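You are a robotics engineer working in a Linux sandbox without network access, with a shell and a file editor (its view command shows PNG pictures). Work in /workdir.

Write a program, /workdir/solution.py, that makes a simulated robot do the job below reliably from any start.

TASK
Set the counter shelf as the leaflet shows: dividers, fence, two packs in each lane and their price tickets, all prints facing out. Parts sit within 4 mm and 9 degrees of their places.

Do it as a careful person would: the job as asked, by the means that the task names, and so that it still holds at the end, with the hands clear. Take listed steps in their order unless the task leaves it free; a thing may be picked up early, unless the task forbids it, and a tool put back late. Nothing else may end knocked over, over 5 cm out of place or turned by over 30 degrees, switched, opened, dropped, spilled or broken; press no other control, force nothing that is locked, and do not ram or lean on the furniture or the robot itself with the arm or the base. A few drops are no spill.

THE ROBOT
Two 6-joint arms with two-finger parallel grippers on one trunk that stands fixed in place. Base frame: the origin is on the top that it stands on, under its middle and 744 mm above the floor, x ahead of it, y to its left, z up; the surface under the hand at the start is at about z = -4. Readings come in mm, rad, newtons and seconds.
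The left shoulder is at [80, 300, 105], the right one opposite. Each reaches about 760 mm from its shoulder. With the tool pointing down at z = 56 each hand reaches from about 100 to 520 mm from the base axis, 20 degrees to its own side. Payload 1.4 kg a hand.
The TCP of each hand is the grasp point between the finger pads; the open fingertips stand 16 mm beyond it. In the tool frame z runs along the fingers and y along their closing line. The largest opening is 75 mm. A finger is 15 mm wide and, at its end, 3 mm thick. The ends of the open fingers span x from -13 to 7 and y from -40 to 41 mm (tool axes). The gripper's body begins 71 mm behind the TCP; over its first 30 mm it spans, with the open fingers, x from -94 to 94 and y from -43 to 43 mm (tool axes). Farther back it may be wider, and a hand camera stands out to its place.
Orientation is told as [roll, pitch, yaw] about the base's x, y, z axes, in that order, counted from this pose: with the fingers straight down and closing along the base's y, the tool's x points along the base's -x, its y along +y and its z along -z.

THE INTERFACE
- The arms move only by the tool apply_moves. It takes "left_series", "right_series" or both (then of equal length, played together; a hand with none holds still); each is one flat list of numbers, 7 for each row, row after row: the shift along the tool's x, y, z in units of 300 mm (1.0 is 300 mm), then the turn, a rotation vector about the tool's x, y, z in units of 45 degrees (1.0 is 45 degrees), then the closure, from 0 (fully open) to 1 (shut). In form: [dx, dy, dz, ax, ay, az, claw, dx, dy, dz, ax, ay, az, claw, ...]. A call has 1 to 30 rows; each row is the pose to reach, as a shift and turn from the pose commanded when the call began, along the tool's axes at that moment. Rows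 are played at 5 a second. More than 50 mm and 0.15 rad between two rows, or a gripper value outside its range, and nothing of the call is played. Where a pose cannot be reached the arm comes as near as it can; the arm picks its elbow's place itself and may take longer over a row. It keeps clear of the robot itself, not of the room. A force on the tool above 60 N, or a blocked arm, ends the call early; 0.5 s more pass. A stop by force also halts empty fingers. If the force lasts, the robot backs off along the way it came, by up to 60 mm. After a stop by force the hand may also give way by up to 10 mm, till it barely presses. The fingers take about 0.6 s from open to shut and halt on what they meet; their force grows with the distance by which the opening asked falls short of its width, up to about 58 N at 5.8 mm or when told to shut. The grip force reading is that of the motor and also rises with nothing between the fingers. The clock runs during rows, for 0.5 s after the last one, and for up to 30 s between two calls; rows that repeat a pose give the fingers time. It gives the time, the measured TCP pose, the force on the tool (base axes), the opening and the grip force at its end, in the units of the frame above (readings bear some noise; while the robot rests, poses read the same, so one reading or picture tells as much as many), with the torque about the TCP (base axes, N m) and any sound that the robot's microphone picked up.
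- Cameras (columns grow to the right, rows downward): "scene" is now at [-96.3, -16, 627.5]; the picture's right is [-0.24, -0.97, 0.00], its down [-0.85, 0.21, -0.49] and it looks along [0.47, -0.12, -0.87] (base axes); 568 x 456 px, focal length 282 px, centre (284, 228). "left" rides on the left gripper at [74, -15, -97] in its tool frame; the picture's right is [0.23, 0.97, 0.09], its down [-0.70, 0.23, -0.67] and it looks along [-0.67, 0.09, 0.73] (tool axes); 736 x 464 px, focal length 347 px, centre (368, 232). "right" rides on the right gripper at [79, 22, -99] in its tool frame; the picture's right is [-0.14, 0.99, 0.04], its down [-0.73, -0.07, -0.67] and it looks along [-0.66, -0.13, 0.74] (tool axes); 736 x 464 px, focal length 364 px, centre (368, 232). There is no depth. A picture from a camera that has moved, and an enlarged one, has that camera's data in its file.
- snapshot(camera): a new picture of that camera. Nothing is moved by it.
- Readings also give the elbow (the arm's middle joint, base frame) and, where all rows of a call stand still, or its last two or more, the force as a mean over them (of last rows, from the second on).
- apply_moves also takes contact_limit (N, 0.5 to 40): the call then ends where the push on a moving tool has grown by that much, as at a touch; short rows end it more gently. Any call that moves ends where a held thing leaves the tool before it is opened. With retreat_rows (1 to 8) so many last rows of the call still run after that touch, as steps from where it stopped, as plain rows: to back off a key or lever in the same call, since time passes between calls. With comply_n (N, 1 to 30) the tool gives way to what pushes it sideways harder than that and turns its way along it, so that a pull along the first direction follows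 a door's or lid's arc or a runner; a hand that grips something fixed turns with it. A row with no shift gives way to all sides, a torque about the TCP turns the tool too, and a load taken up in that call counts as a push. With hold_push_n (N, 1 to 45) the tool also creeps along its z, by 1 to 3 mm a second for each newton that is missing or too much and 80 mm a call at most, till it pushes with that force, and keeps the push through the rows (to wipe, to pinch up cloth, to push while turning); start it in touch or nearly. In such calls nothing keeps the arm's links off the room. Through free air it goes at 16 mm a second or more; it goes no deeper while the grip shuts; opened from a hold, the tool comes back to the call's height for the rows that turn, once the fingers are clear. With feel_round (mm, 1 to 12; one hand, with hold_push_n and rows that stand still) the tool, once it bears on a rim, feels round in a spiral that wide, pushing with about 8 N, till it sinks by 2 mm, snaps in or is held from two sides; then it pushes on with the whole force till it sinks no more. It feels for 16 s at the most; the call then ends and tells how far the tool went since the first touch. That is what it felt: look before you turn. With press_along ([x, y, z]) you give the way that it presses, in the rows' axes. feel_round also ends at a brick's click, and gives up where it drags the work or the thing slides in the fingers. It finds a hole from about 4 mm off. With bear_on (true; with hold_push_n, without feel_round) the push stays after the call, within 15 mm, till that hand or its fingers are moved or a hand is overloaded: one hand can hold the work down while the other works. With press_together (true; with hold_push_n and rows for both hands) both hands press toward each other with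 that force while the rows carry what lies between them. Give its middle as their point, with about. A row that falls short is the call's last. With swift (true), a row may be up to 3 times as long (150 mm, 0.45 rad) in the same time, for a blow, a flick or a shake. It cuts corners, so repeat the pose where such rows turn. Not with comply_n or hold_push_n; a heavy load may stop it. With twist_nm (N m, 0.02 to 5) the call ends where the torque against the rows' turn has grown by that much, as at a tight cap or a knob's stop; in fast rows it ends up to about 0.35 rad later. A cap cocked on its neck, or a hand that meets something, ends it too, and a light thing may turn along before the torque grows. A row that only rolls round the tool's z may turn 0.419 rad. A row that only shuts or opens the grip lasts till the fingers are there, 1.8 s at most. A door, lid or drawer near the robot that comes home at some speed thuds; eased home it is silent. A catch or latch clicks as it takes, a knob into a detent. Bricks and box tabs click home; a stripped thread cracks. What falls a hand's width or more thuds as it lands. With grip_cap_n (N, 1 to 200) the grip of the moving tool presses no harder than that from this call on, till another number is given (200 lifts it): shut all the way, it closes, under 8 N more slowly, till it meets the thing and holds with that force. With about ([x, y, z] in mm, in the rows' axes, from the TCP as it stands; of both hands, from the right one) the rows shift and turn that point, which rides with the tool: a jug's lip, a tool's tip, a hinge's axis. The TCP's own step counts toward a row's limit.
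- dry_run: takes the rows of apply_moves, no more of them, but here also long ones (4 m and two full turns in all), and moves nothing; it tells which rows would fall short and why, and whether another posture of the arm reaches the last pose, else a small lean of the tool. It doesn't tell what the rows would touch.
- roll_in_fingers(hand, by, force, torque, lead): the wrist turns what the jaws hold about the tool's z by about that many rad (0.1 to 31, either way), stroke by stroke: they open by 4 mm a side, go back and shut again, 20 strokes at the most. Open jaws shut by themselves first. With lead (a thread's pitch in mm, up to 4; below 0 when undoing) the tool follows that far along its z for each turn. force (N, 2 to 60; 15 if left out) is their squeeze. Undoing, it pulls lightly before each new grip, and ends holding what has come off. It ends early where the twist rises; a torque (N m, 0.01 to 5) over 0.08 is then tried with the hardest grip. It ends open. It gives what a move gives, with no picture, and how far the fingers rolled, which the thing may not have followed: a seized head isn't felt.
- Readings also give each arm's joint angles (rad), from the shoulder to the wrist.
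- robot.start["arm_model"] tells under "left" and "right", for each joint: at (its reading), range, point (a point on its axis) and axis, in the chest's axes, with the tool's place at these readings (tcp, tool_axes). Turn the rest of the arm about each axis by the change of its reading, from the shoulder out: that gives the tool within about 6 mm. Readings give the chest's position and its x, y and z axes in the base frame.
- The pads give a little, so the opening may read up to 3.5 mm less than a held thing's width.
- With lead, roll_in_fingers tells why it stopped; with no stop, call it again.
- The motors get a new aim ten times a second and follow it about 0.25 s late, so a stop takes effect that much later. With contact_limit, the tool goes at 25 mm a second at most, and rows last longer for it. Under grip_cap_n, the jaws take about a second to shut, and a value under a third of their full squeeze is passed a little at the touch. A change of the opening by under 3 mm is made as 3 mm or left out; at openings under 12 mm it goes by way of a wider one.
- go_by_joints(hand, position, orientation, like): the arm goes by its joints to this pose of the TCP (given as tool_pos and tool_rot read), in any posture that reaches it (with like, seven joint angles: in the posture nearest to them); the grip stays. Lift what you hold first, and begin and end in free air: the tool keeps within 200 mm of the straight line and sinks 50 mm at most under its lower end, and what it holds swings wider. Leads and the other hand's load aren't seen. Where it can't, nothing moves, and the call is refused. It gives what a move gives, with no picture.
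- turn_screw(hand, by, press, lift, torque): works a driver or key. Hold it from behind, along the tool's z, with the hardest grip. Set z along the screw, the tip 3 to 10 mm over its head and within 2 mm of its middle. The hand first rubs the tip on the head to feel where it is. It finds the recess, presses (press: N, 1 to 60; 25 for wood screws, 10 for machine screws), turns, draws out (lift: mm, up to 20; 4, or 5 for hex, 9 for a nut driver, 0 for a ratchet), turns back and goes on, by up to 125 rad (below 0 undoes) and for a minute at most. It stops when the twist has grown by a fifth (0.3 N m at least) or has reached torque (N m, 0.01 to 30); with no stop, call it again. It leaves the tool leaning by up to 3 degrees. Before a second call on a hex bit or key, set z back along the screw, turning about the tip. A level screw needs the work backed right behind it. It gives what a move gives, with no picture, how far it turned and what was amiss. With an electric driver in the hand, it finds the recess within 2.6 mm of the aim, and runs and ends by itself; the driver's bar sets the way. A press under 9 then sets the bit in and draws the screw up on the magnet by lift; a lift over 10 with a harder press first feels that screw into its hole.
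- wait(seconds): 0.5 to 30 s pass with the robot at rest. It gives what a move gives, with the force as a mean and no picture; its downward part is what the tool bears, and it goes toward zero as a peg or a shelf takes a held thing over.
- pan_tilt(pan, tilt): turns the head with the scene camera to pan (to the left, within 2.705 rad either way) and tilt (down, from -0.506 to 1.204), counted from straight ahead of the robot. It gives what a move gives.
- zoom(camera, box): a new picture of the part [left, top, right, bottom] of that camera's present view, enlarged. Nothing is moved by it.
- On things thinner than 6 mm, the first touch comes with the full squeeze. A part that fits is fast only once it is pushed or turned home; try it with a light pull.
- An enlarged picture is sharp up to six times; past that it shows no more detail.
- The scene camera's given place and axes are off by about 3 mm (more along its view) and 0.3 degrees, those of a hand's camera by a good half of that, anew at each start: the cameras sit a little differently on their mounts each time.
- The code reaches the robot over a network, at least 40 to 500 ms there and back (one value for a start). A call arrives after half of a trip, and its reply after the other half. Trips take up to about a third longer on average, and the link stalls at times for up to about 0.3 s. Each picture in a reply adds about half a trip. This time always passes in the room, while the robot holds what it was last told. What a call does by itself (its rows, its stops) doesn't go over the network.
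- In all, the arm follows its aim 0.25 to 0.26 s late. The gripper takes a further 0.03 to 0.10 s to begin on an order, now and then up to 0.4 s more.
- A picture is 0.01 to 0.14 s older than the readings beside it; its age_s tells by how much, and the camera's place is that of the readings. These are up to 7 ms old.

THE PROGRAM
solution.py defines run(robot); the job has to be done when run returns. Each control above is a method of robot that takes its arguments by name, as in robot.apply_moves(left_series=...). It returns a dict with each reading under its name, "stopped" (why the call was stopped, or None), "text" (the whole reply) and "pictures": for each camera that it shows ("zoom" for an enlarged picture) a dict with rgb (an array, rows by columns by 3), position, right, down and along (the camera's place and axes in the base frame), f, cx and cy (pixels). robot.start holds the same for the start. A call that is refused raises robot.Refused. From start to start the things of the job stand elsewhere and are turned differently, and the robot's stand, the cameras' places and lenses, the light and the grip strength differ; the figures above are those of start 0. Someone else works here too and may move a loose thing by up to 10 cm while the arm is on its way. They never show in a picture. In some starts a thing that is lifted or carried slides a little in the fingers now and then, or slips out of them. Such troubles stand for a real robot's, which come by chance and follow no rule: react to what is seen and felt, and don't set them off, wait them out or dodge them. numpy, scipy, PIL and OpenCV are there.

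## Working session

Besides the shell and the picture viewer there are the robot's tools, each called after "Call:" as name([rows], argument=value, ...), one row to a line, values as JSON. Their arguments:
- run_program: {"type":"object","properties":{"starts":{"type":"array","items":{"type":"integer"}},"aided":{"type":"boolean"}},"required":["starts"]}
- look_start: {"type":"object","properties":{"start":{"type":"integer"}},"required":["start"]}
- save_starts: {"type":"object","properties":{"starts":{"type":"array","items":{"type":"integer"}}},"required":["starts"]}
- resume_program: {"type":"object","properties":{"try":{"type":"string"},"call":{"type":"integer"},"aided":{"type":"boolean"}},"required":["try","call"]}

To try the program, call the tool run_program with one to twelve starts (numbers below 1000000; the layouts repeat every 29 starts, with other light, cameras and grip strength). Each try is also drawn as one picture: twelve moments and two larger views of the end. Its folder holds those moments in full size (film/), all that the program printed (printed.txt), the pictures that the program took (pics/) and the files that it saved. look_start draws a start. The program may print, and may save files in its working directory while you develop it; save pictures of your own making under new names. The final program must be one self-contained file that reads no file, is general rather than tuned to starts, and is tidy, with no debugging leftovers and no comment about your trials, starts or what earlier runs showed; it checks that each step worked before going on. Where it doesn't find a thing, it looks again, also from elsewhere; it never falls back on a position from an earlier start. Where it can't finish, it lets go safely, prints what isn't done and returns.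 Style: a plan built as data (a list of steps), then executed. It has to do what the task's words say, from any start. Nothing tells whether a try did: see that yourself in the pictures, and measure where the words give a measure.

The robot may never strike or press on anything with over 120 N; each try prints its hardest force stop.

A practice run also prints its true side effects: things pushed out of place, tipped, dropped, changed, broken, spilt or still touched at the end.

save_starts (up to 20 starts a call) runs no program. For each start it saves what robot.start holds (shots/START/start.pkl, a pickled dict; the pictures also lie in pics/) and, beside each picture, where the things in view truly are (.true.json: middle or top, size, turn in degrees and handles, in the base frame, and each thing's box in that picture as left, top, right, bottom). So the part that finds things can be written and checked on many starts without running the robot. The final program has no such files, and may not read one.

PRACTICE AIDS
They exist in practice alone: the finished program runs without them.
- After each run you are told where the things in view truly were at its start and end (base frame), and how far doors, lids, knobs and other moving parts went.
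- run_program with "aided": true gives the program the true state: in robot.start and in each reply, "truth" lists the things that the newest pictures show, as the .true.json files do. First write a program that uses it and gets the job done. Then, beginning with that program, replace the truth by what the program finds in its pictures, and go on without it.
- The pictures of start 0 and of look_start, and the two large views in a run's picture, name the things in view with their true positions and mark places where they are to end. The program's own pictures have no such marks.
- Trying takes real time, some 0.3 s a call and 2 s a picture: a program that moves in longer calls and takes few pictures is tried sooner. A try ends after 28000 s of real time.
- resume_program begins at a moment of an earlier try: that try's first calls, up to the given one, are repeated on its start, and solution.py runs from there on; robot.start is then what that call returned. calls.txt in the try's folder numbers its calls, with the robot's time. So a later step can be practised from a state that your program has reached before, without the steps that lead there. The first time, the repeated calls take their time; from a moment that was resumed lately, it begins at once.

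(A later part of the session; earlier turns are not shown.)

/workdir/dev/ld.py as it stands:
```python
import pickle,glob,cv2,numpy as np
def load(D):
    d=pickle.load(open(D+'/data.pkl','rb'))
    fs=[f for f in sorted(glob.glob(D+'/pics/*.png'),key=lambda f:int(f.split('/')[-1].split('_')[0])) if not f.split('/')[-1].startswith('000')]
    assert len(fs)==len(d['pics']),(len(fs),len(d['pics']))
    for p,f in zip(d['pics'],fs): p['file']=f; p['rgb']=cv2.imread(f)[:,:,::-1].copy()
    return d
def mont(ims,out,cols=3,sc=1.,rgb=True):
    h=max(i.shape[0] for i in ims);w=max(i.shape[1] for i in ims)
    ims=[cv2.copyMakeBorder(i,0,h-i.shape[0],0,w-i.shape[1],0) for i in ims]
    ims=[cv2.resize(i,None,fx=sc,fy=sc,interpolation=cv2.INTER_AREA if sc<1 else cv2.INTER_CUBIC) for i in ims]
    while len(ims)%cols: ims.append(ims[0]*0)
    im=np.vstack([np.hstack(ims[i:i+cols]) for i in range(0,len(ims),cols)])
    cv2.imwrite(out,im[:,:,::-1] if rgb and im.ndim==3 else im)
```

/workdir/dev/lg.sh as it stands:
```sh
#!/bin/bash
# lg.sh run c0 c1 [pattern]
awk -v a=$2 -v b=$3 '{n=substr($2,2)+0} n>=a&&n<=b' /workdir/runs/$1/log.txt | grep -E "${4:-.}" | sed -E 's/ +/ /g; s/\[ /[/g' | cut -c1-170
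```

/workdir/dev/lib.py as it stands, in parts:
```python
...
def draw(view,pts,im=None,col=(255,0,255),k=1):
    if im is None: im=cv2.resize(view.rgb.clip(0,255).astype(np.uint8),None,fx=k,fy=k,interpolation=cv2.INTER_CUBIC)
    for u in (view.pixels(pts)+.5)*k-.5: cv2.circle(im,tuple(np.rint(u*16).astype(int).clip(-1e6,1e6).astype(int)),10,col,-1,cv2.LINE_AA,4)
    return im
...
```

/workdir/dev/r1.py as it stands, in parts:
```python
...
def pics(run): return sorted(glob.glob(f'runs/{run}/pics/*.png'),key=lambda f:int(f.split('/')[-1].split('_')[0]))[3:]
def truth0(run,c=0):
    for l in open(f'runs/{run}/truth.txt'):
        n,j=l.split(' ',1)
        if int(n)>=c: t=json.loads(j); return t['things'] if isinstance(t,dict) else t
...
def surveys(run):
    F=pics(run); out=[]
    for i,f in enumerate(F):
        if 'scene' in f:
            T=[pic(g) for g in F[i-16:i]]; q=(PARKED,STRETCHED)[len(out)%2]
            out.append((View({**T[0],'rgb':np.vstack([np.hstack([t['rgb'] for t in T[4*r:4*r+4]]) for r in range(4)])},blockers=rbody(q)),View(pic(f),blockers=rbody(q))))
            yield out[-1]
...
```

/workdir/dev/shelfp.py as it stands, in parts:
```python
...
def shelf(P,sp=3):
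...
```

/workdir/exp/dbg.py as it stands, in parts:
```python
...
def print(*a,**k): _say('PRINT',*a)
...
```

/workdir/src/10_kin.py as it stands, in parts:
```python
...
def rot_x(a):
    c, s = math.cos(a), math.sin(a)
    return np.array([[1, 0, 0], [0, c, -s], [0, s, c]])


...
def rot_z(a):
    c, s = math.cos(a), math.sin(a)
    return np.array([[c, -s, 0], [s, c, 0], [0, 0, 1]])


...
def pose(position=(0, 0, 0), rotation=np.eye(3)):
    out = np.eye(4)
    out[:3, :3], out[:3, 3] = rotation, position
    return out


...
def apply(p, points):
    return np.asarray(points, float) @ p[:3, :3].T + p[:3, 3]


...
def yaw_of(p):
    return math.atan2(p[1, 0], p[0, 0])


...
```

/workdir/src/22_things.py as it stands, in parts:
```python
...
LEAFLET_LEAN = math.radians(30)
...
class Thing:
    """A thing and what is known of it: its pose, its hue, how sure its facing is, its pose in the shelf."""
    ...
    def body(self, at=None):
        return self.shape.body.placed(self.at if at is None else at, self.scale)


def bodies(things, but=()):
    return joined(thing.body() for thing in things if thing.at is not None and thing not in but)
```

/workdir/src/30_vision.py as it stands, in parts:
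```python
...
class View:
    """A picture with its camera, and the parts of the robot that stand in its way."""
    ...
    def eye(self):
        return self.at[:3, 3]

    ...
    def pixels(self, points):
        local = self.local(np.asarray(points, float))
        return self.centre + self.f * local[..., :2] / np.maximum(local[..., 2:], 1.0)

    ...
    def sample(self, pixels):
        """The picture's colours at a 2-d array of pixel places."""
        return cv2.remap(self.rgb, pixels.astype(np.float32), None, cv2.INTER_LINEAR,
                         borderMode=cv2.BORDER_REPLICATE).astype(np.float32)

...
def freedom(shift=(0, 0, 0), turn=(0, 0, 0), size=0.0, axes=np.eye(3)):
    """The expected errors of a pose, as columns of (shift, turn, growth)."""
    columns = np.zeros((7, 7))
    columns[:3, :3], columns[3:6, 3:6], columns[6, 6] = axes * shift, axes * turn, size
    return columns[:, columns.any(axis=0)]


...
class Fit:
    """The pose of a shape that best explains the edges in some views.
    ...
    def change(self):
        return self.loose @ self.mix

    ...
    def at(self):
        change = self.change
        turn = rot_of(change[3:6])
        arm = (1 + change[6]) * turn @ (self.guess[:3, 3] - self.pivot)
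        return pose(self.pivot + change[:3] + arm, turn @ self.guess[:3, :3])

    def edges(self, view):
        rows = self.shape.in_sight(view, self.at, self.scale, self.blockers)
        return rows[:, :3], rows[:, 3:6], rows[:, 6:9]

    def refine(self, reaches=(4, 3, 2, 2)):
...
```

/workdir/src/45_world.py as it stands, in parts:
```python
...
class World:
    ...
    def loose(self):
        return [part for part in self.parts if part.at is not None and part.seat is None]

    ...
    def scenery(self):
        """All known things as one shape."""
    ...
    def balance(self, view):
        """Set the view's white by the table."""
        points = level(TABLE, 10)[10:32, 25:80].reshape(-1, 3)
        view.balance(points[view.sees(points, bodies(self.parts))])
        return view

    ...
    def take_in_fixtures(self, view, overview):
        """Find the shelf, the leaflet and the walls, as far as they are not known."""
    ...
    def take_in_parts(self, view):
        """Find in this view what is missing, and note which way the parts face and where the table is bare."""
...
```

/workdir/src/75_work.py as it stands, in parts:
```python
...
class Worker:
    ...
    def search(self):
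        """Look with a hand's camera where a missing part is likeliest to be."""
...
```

View /workdir/v/a.png

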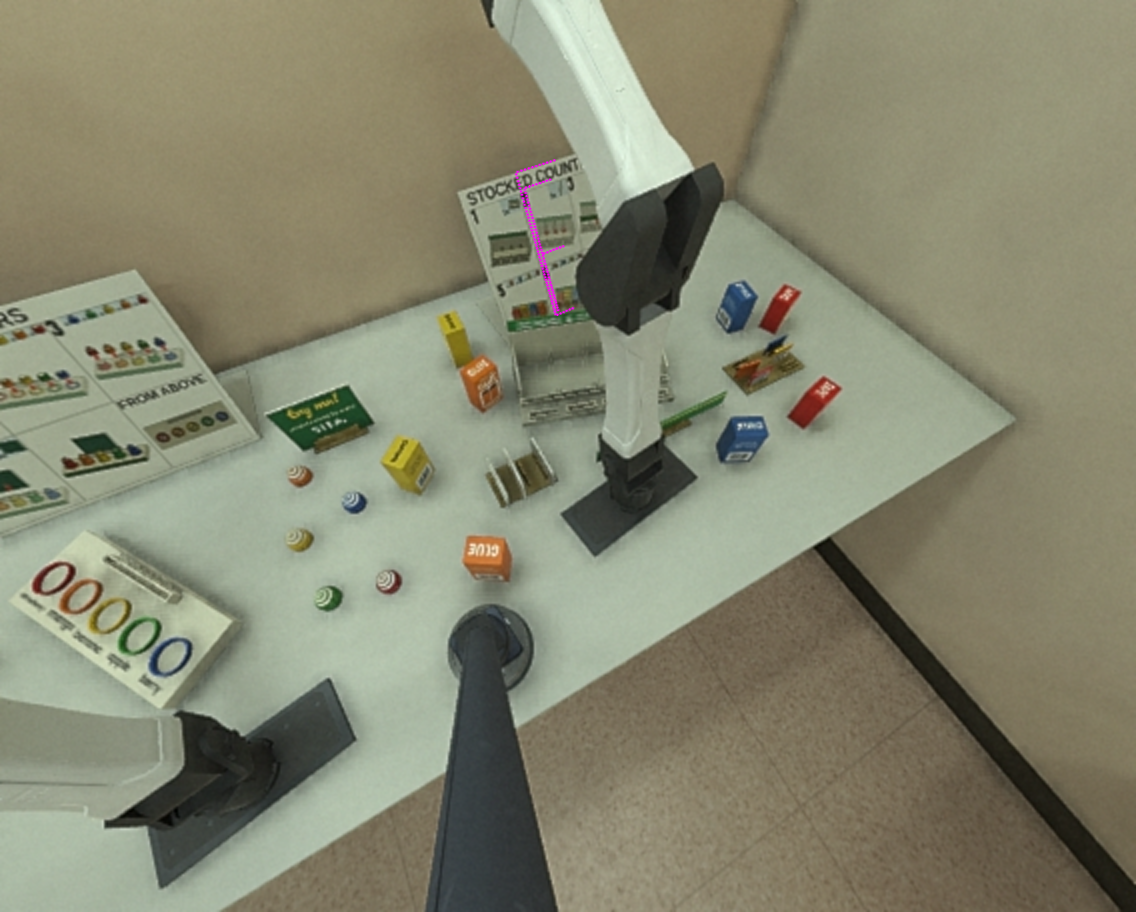

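```bash
cd /workdir && dev/lg.sh 025_start3 686 698 'locate'; grep -h -E " (left|right) \[" runs/025_start{0,1,3,7,11}/log.txt | sed -E 's/ +/ /g' | cut -c1-150; cat dev/s3.py | head -40; cat > dev/r3.py <<'E'
from r1 import *
KIND={'shelf divider':('divider',None),'front fence':('fence',None),'tape pack':('pack','red'),'crayon box':('pack','yellow'),'chalk box':('pack','blue'),'glue stick pack':('pack','orange'),'counter shelf':('shelf',None)}
def tworld(run,c=0):
    T=truth0(run,c); k=T[0]['size'][0]/285.6; out=[]
    for x in T:
        if x['name'] in KIND and 'centre' in x:
            kind,col=KIND[x['name']]; at=pose(x['centre'],rot_z(math.radians(x['yaw']+90*(kind=='divider'))))
            if kind=='shelf': at[2,3]-=64*k
            out.append(Thing(kind,col,at,k))
    return out
if __name__=='__main__':
 for s in sys.argv[2:]:
    run=f'{sys.argv[1]}_start{s}'; v,o=next(surveys(run)); W=World(); W.balance(v); W.take_in_fixtures(v,o); W.take_in_parts(v)
    TW=World(); TW.parts=tworld(run)
    tf=Fit([v],TW.scenery(),np.eye(4),1.0,freedom((4,4,6),(.006,)*3),v.eye).search(4000)
    res=[]
    for t in W.known:
        if t.kind in('shelf','pack','leaflet'):
            f=Fit([v],t.shape,t.at,t.scale,freedom((3,3,6),(.03,.03,.03)),blockers=bodies(W.known,[t])).refine((3,2,2,2))
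            C=f.loose@np.linalg.inv(np.eye(6)+f.loose.T@f.information@f.loose)@f.loose.T
            res.append((t.kind,f.change[3:5]*1000,np.linalg.inv(C[3:5,3:5]*1e6+np.eye(2)*2)))
    def avg(kinds):
        R=[r for r in res if r[0] in kinds]; return np.linalg.solve(sum(r[2] for r in R),sum(r[2]@r[1] for r in R)) if R else 0
    t=tf.change[3:5]*1000
    print(s,'true tilt',t.round(1),round(tf.support,2),'err: shelf',(avg(['shelf'])-t).round(1),'packs',(avg(['pack'])-t).round(1),'leaf',np.round(avg(['leaflet'])-t,1),'both',(avg(['shelf','pack'])-t).round(1),W.leaflet.scale)
E
python dev/r3.py 025 0 1 2 3 4 5 > /tmp/a & python dev/r3.py 025 6 7 8 10 11 14; wait; cat /tmp/a
```

```text
 1304 c689 locate r True s0.60/172 [0.3 -1.6 -5.2 -0.1 0.5 -0.1]
 1308 c692 locate r True s0.69/158 [0.8 -1.2 -3.7 -0.1 0.3 -0.1]
 1319 c697 locate r True s0.65/159 [1.4 -0.2 -5.3 -0.2 0.4 -0. ]
 1391 c720 left [ -2.1 -4.4 -2.5 56.4 15.6 -82.5 8.2 -1.8 16.2 -10. -6. -1. -11. -0.7 -0.6 -0.7 -3.1 -3. -0.2 1.9]
 1391 c720 right [ 1.1 1.1 -0.4 18.9 17.7 -42.2 3.6 -2. 11.6 -7.7 -4.8 -1.5 -6.7 -0.3 -0.9 1.4 0.1 -4.8 0.9 2.4]
 1160 c656 left [ -4.9 6.6 17.7 5. -14.1 64.3 5.6 -7.5 10. 8.9 -5.1 2.8 -19.6 8.4 -0. 0.6 -3. -1.1 0.4 -0.1]
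 1160 c656 right [-13.8 11. -3.8 17. 25.2 -1.8 4.2 5.6 7.7 -1.1 -4.9 -2.5 -14. 5.2 -1.3 1.7 -1.5 0.2 1.5 2.4]
 1635 c897 left [ 6.5 -3. -3.4 -5.1 -30. -4. 6.9 2. 2.8 -2.7 0.4 4.4 -5.1 -14.4 -1. 0.8 0.4 2.8 1.6 1.8]
 1635 c897 right [ -4.5 0.7 -31.2 -28.6 12.6 41.4 1.2 53.3 0.8 6.6 6.1 2.6 -11.2 -19. -1.6 0.9 1.2 -0.9 -2.3 -1.3]
 1623 c1042 left [ -3.2 2.5 9.7 -21.5 21.9 26.4 6.3 -3.4 -3.4 0.7 -2.1 -1.8 -10.5 1.5 -1.1 -0.1 0.7 0.6 0. 0.6]
 1623 c1042 right [ -0.4 3.8 5.5 -30.2 15.7 -18.2 8.8 -0.3 -3.4 -0.6 -0.2 -0.3 -17.5 -0.8 0.2 -0. -3. 6.3 -3.6 -3.5]
 1772 c1017 left [ 5.7 8.1 1. -8.7 -14.3 28.3 5.2 2.1 -1.5 10.2 3.6 2.5 -13.3 8.2 0.2 0.4 -3.8 0.1 -0.7 -1. ]
 1772 c1017 right [ -1.8 3.2 12.3 52.5 -10.3 8.5 6.5 -0.4 14.8 5.3 -2.2 1. -18.1 8.4 -0.4 1.2 -2.7 3.2 -2.2 -2.4]
from s2 import *
def cropv(v,p,r,n=330):
    u=v.pixels(np.array(p,float)); k=v.f/v.local(np.array(p,float))[2]; z=n/(2*r*k)
    g=np.stack(np.meshgrid(np.arange(n),np.arange(n)),-1); w=View(dict(rgb=v.sample((g-n/2)/z+u),f=v.f*z,cx=0,cy=0),v.at,v.blockers); w.centre=(v.centre-u)*z+n/2; return w
def showfit(v,th,at,B=Boxes(),r=70,im=None,w=None):
    w=w or cropv(v,at[:3,3],r); im=w.rgb.copy() if im is None else im
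    R=th.shape.in_sight(v,at,th.scale,B)
    if len(R):
        _,o,c=v.edge_offsets(R[:,:3],R[:,3:6],R[:,6:9],2); g=c*np.exp(-(o/1.2)**2)>.4
        draw(w,R[g,:3],im,(0,255,0)); draw(w,R[~g,:3],im)
    return im
if __name__=='__main__':
  ims=[]
  for s,kind,col,i in [(8,'divider',None,0),(22,'divider',None,1),(22,'ticket','red',0),(24,'ticket','yellow',0),(8,'ticket','yellow',0),(10,'fence',None,0),(22,'fence',None,0),(1,'pack','orange',0),(13,'pack','yellow',0),(0,'pack','blue',0)]:
    v=sview(s); C=find_colours(v); TT=tthings(v,s); sh=TT[0]
    f=Fit([v],sh.shape,sh.at,sh.scale,freedom((5,5,0),(0,0,.02),.01)).search(); D=f.at@inverse(sh.at)
    for t in TT: t.at=D@t.at; t.scale=f.scale
    t=[t for t in TT if (t.kind,t.colour)==(kind,col)][i]
    c=candidates(v,t,TABLE+RACK_FLOOR*f.scale*(kind!='pack'),C,[sh],12)
    e=min(c,key=lambda e:np.linalg.norm((e[1]-t.at)[:2,3])); print(s,t,(e[1]-t.at)[:3,3],e[0],e[2:],paint(v,t,t.at,C,Boxes()))
    ims.append(showfit(v,t,e[1] if np.linalg.norm((e[1]-t.at)[:2,3])<20 else t.at,r=t.half.max()*1.1+15))
  mont(ims,'v/a.png',5)
6 true tilt [3.9 0.8] 0.83 err: shelf [ 0.7 -2.4] packs [-2.1 -0.4] leaf [-5.3  0.6] both [-1.9 -0.5] 0.9549526033481739
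7 true tilt [-1.5 -3. ] 0.77 err: shelf [-2.2 -0.5] packs [-2.   2.3] leaf [-3.2  3.9] both [-2.1  2.2] 0.9917359473633894
8 true tilt [-3. -6.] 0.78 err: shelf [0.8 2.4] packs [-2.3  1.2] leaf [3.9 4.7] both [-2.   1.1] 1.050395115822619
10 true tilt [-3.8  0.5] 0.82 err: shelf [ 0.3 -2.2] packs [ 1.1 -2.9] leaf [ 1.9 -2. ] both [ 1.1 -2.8] 0.9977076603317351
11 true tilt [ 3.3 -4.2] 0.75 err: shelf [-5.5  4. ] packs [-4.8  0.1] leaf [-6.7  5.5] both [-4.8  0.3] 1.0372440337899826
14 true tilt [-0.6 -1.8] 0.78 err: shelf [0.1 5.2] packs [1.1 4.7] leaf [0.2 2. ] both [1.  4.8] 0.9366269128826732
0 true tilt [-3.8 -3.5] 0.76 err: shelf [ 1.2 -0.4] packs [ 0.3 -1.1] leaf [0.9 2.3] both [ 0.5 -1. ] 0.9785908713643249
1 true tilt [ 2.2 -1.3] 0.8 err: shelf [-1.9  0.2] packs [-2.6 -2.1] leaf [-4.7  5.5] both [-2.6 -1.6] 0.9891188329902868
2 true tilt [ 0.6 -3. ] 0.8 err: shelf [-0.2 -2.2] packs [-0.1 -0.8] leaf [-2.6  2.4] both [-0.1 -1.3] 1.0787325810023083
3 true tilt [ 0.8 -1.9] 0.86 err: shelf [-3.5  3. ] packs [-3.1 -1.6] leaf [-2.6  1.5] both [-3.1 -1.3] 1.0029467245165615
4 true tilt [ 2.9 -4.8] 0.78 err: shelf [-1.  -0.6] packs [-2.6  1. ] leaf [0.9 3.1] both [-2.4  0.3] 1.0785770181393637
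5 true tilt [ 2.7 -0.3] 0.8 err: shelf [ 4.1 -0.9] packs [-2.6 -2.7] leaf [-4.3  0.6] both [-2.  -2.6] 0.9540422521282408
```

```bash
cd /workdir && cat > dev/r2.py <<'E'
from r1 import *
run=sys.argv[1]
v,o=next(surveys(run))
W=World(); W.balance(v); W.take_in_fixtures(v,o); print(W.lanes); shelf=W.shelf
leaflet, upright = Thing("leaflet"), rot_z(-math.pi / 2) @ rot_x(-LEAFLET_LEAN)
guesses = [(pose(shelf.at[:3, 3] + (x, y, 1), upright), 1.0) for x in (130, 230) for y in range(-280, 281, 70)]
for at,k in guesses:
    f=Fit([o], leaflet.shape, at, k, freedom((35, 30, 0), (0, 0, 0.13), 0.04)).search(700, 2)
    print(round(f.support,2),f.seen,f.at[:2,3].round(),round(yaw_of(f.at),2),round(f.scale,2))
f=Fit([v],leaflet.shape,W.leaflet.at,W.leaflet.scale,freedom((1,1,1)),blockers=shelf.body()).refine(); print(f.support,f.seen)
P=f.edges(v)[0]; u=v.pixels(P); a=(u.min(0)-30).astype(int).clip(0); b=(u.max(0)+30).astype(int)
im=draw(v,P)[a[1]:b[1],a[0]:b[0]]
d=cv2.imread('runs/025_start7/pics/144_right.png')[190:340,20:280,::-1]
mont([im,cv2.resize(d,None,fx=3,fy=3,interpolation=cv2.INTER_CUBIC)],'v/a.png',2)
E
python dev/r2.py 025_start14; python - <<'E'
import sys; sys.path.insert(0,'/workdir/dev')
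from lib import *
for s in range(29):
    W=pickle.load(open(f'dev/cache/w{s}.pkl','rb')); print(s,(W.leaflet.at-W.shelf.at)[:3,3].round(1),round(yaw_of(W.leaflet.at)+math.pi/2,2),round(W.leaflet.scale,2),end=' | ')
E
```

```text
['red', 'yellow', 'blue', 'orange']
0.6 365 [ 403. -610.] -1.67 0.95
0.61 462 [ 411. -504.] -1.67 0.95
0.59 464 [ 418. -510.] -1.66 0.94
0.6 462 [ 413. -504.] -1.66 0.95
0.51 508 [ 420. -410.] -1.65 0.95
0.53 508 [ 419. -409.] -1.66 0.95
0.41 508 [ 429. -313.] -1.67 0.95
0.28 508 [441. -95.] -1.63 1.06
0.37 508 [449. -86.] -1.72 1.1
0.56 361 [ 459. -637.] -1.67 0.95
0.57 458 [ 464. -534.] -1.65 0.96
0.63 458 [ 410. -513.] -1.67 0.95
0.58 458 [ 462. -534.] -1.65 0.96
0.53 508 [ 420. -409.] -1.66 0.95
0.4 508 [ 461. -337.] -1.66 0.9
0.4 508 [ 462. -325.] -1.67 0.99
0.32 508 [ 465. -228.] -1.63 0.99
0.31 508 [ 461. -103.] -1.72 1.03
0.8659400342836714 404
0 [162.8  36.    0.9] -0.09 0.98 | 1 [161.1  30.9   1.8] 0.09 0.99 | 2 [187.6  14.6   1.3] 0.21 1.08 | 3 [178.7 -86.7   1.2] -0.01 1.01 | 4 [182.4 -10.    2. ] -0.05 1.08 | 5 [171.2 -38.7   1.5] -0.1 0.95 | 6 [186.  -36.4   0.9] -0.14 0.95 | 7 [191.6  17.8  -0.3] 0.17 0.99 | 8 [152.7   8.2   1. ] 0.08 1.05 | 9 [196.2   5.8   1.7] -0.03 0.97 | 10 [155.6   7.6   1.5] 0.17 1.0 | 11 [221.7  21.8   1. ] 0.06 1.04 | 12 [201.  -62.5   0.7] 0.07 0.96 | 13 [160.7 -69.5   1.7] 0.04 1.02 | 14 [ 139.1 -126.9    1.5] -0.09 0.94 | 15 [125.7 -83.1   0.8] -0.06 0.98 | 16 [174.6 -18.7   1. ] -0.2 1.0 | 17 [160.3 -56.7   0.9] 0.0 1.08 | 18 [222.2  -1.2   1.1] 0.0 1.02 | 19 [201.   39.4   1.1] 0.09 1.04 | 20 [207.  -55.2   0.8] 0.07 0.92 | 21 [224.9 -34.2   1. ] 0.05 0.96 | 22 [182.  -53.4   1. ] -0.11 1.03 | 23 [188.6   7.7   1.6] -0.12 1.07 | 24 [209.5  -4.2   1.1] -0.16 1.01 | 25 [143.1  -0.5   2.1] 0.28 0.92 |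 26 [136.3  52.6   1.9] -0.22 1.0 | 27 [205.6   4.    1.1] -0.09 1.05 | 28 [141.  113.6   1.2] 0.12 1.04 | [ WARN:0@4.227] global loadsave.cpp:275 findDecoder imread_('runs/025_start7/pics/144_right.png'): can't open/read file: check file path/integrity
Traceback (most recent call last):
  File "/workdir/dev/r2.py", line 13, in <module>
    d=cv2.imread('runs/025_start7/pics/144_right.png')[190:340,20:280,::-1]
      ~~~~~~~~~~~~~~~~~~~~~~~~~~~~~~~~~~~~~~~~~~~~~~~~^^^^^^^^^^^^^^^^^^^^^
TypeError: 'NoneType' object is not subscriptable
```

View /workdir/v/a.png

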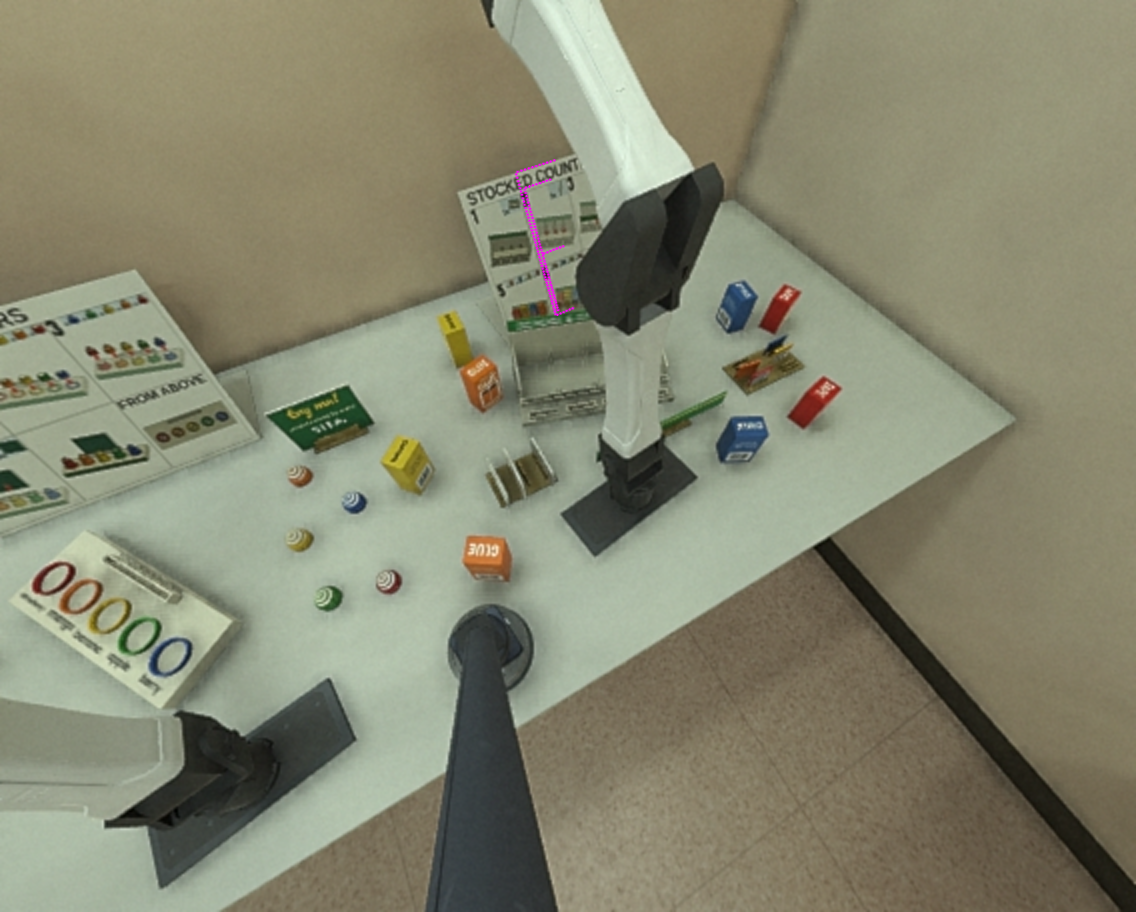

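```bash
cd /workdir && python - <<'E'
import sys; sys.path.insert(0,'/workdir/dev')
from r1 import *
F=[f for f in pics('025_start7') if 'zoom' not in f and 'scene' not in f and 130<int(f.split('/')[-1].split('_')[0])<330]
print(len(F))
ims=[cv2.imread(f) for f in F[:20]]
for i,f in zip(ims,F): cv2.putText(i,f.split('/')[-1],(4,38),0,1.4,(0,0,255),3)
mont(ims,'v/a.png',5,.4,False)
E
```

```text
25
```

View /workdir/v/a.png

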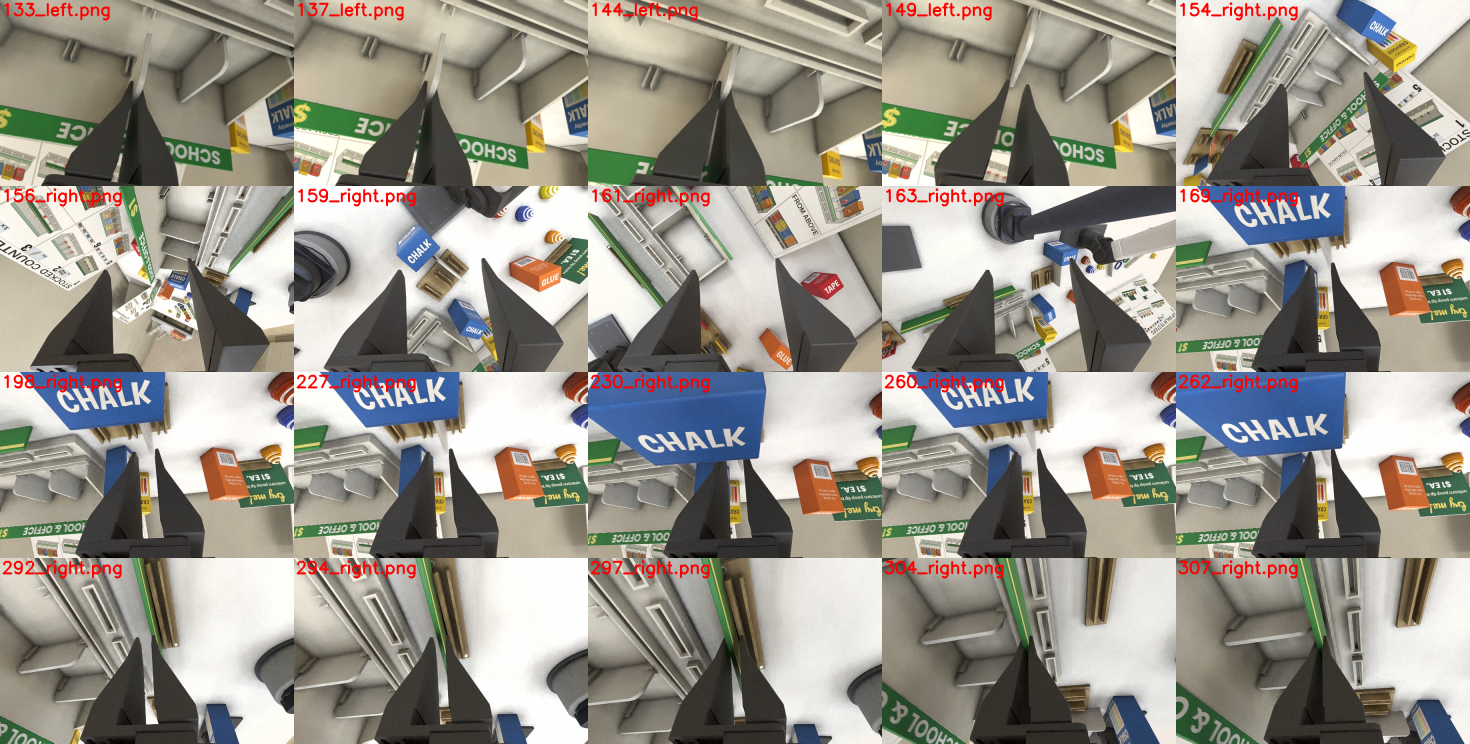

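```bash
cd /workdir && python - <<'E'
import sys; sys.path.insert(0,'/workdir/dev')
from r3 import *
T=tworld('025_start7',120); sh=T[0]; ims=[]
for n,lane in (('144_left',-1),('137_left',-1),('304_right',0)):
    v=View(pic(f'runs/025_start7/pics/{n}.png'))
    f=max((Fit([v],sh.shape,sh.at,sh.scale,freedom((s,)*3,(.025,)*3),v.eye).search(8000,5) for s in (5,8,11)),key=lambda f:f.support)
    f=Fit([v],sh.shape,f.at,sh.scale,freedom((2,)*3,(.01,)*3),v.eye).search(4000,5); print(f.support)
    y,z=np.meshgrid(np.arange(-28,72,.1),np.arange(68,10,-.1))
    P=apply(f.at,np.stack([0*y+lane*68+1.9,y,z],-1)*sh.scale); im=v.sample(v.pixels(P)); im=((im-im.min())*255/np.ptp(im)).astype(np.uint8)
    for a in range(-20,71,10):
        for b in range(11,70,10): cv2.circle(im,(int((a+28)*10),int((68-b)*10)),3,(255,0,0),-1)
    ims.append(im)
mont(ims,'v/a.png',2,.7)
E
```

```text
0.7319731222645596
0.7037311028645781
0.532331051184353
```

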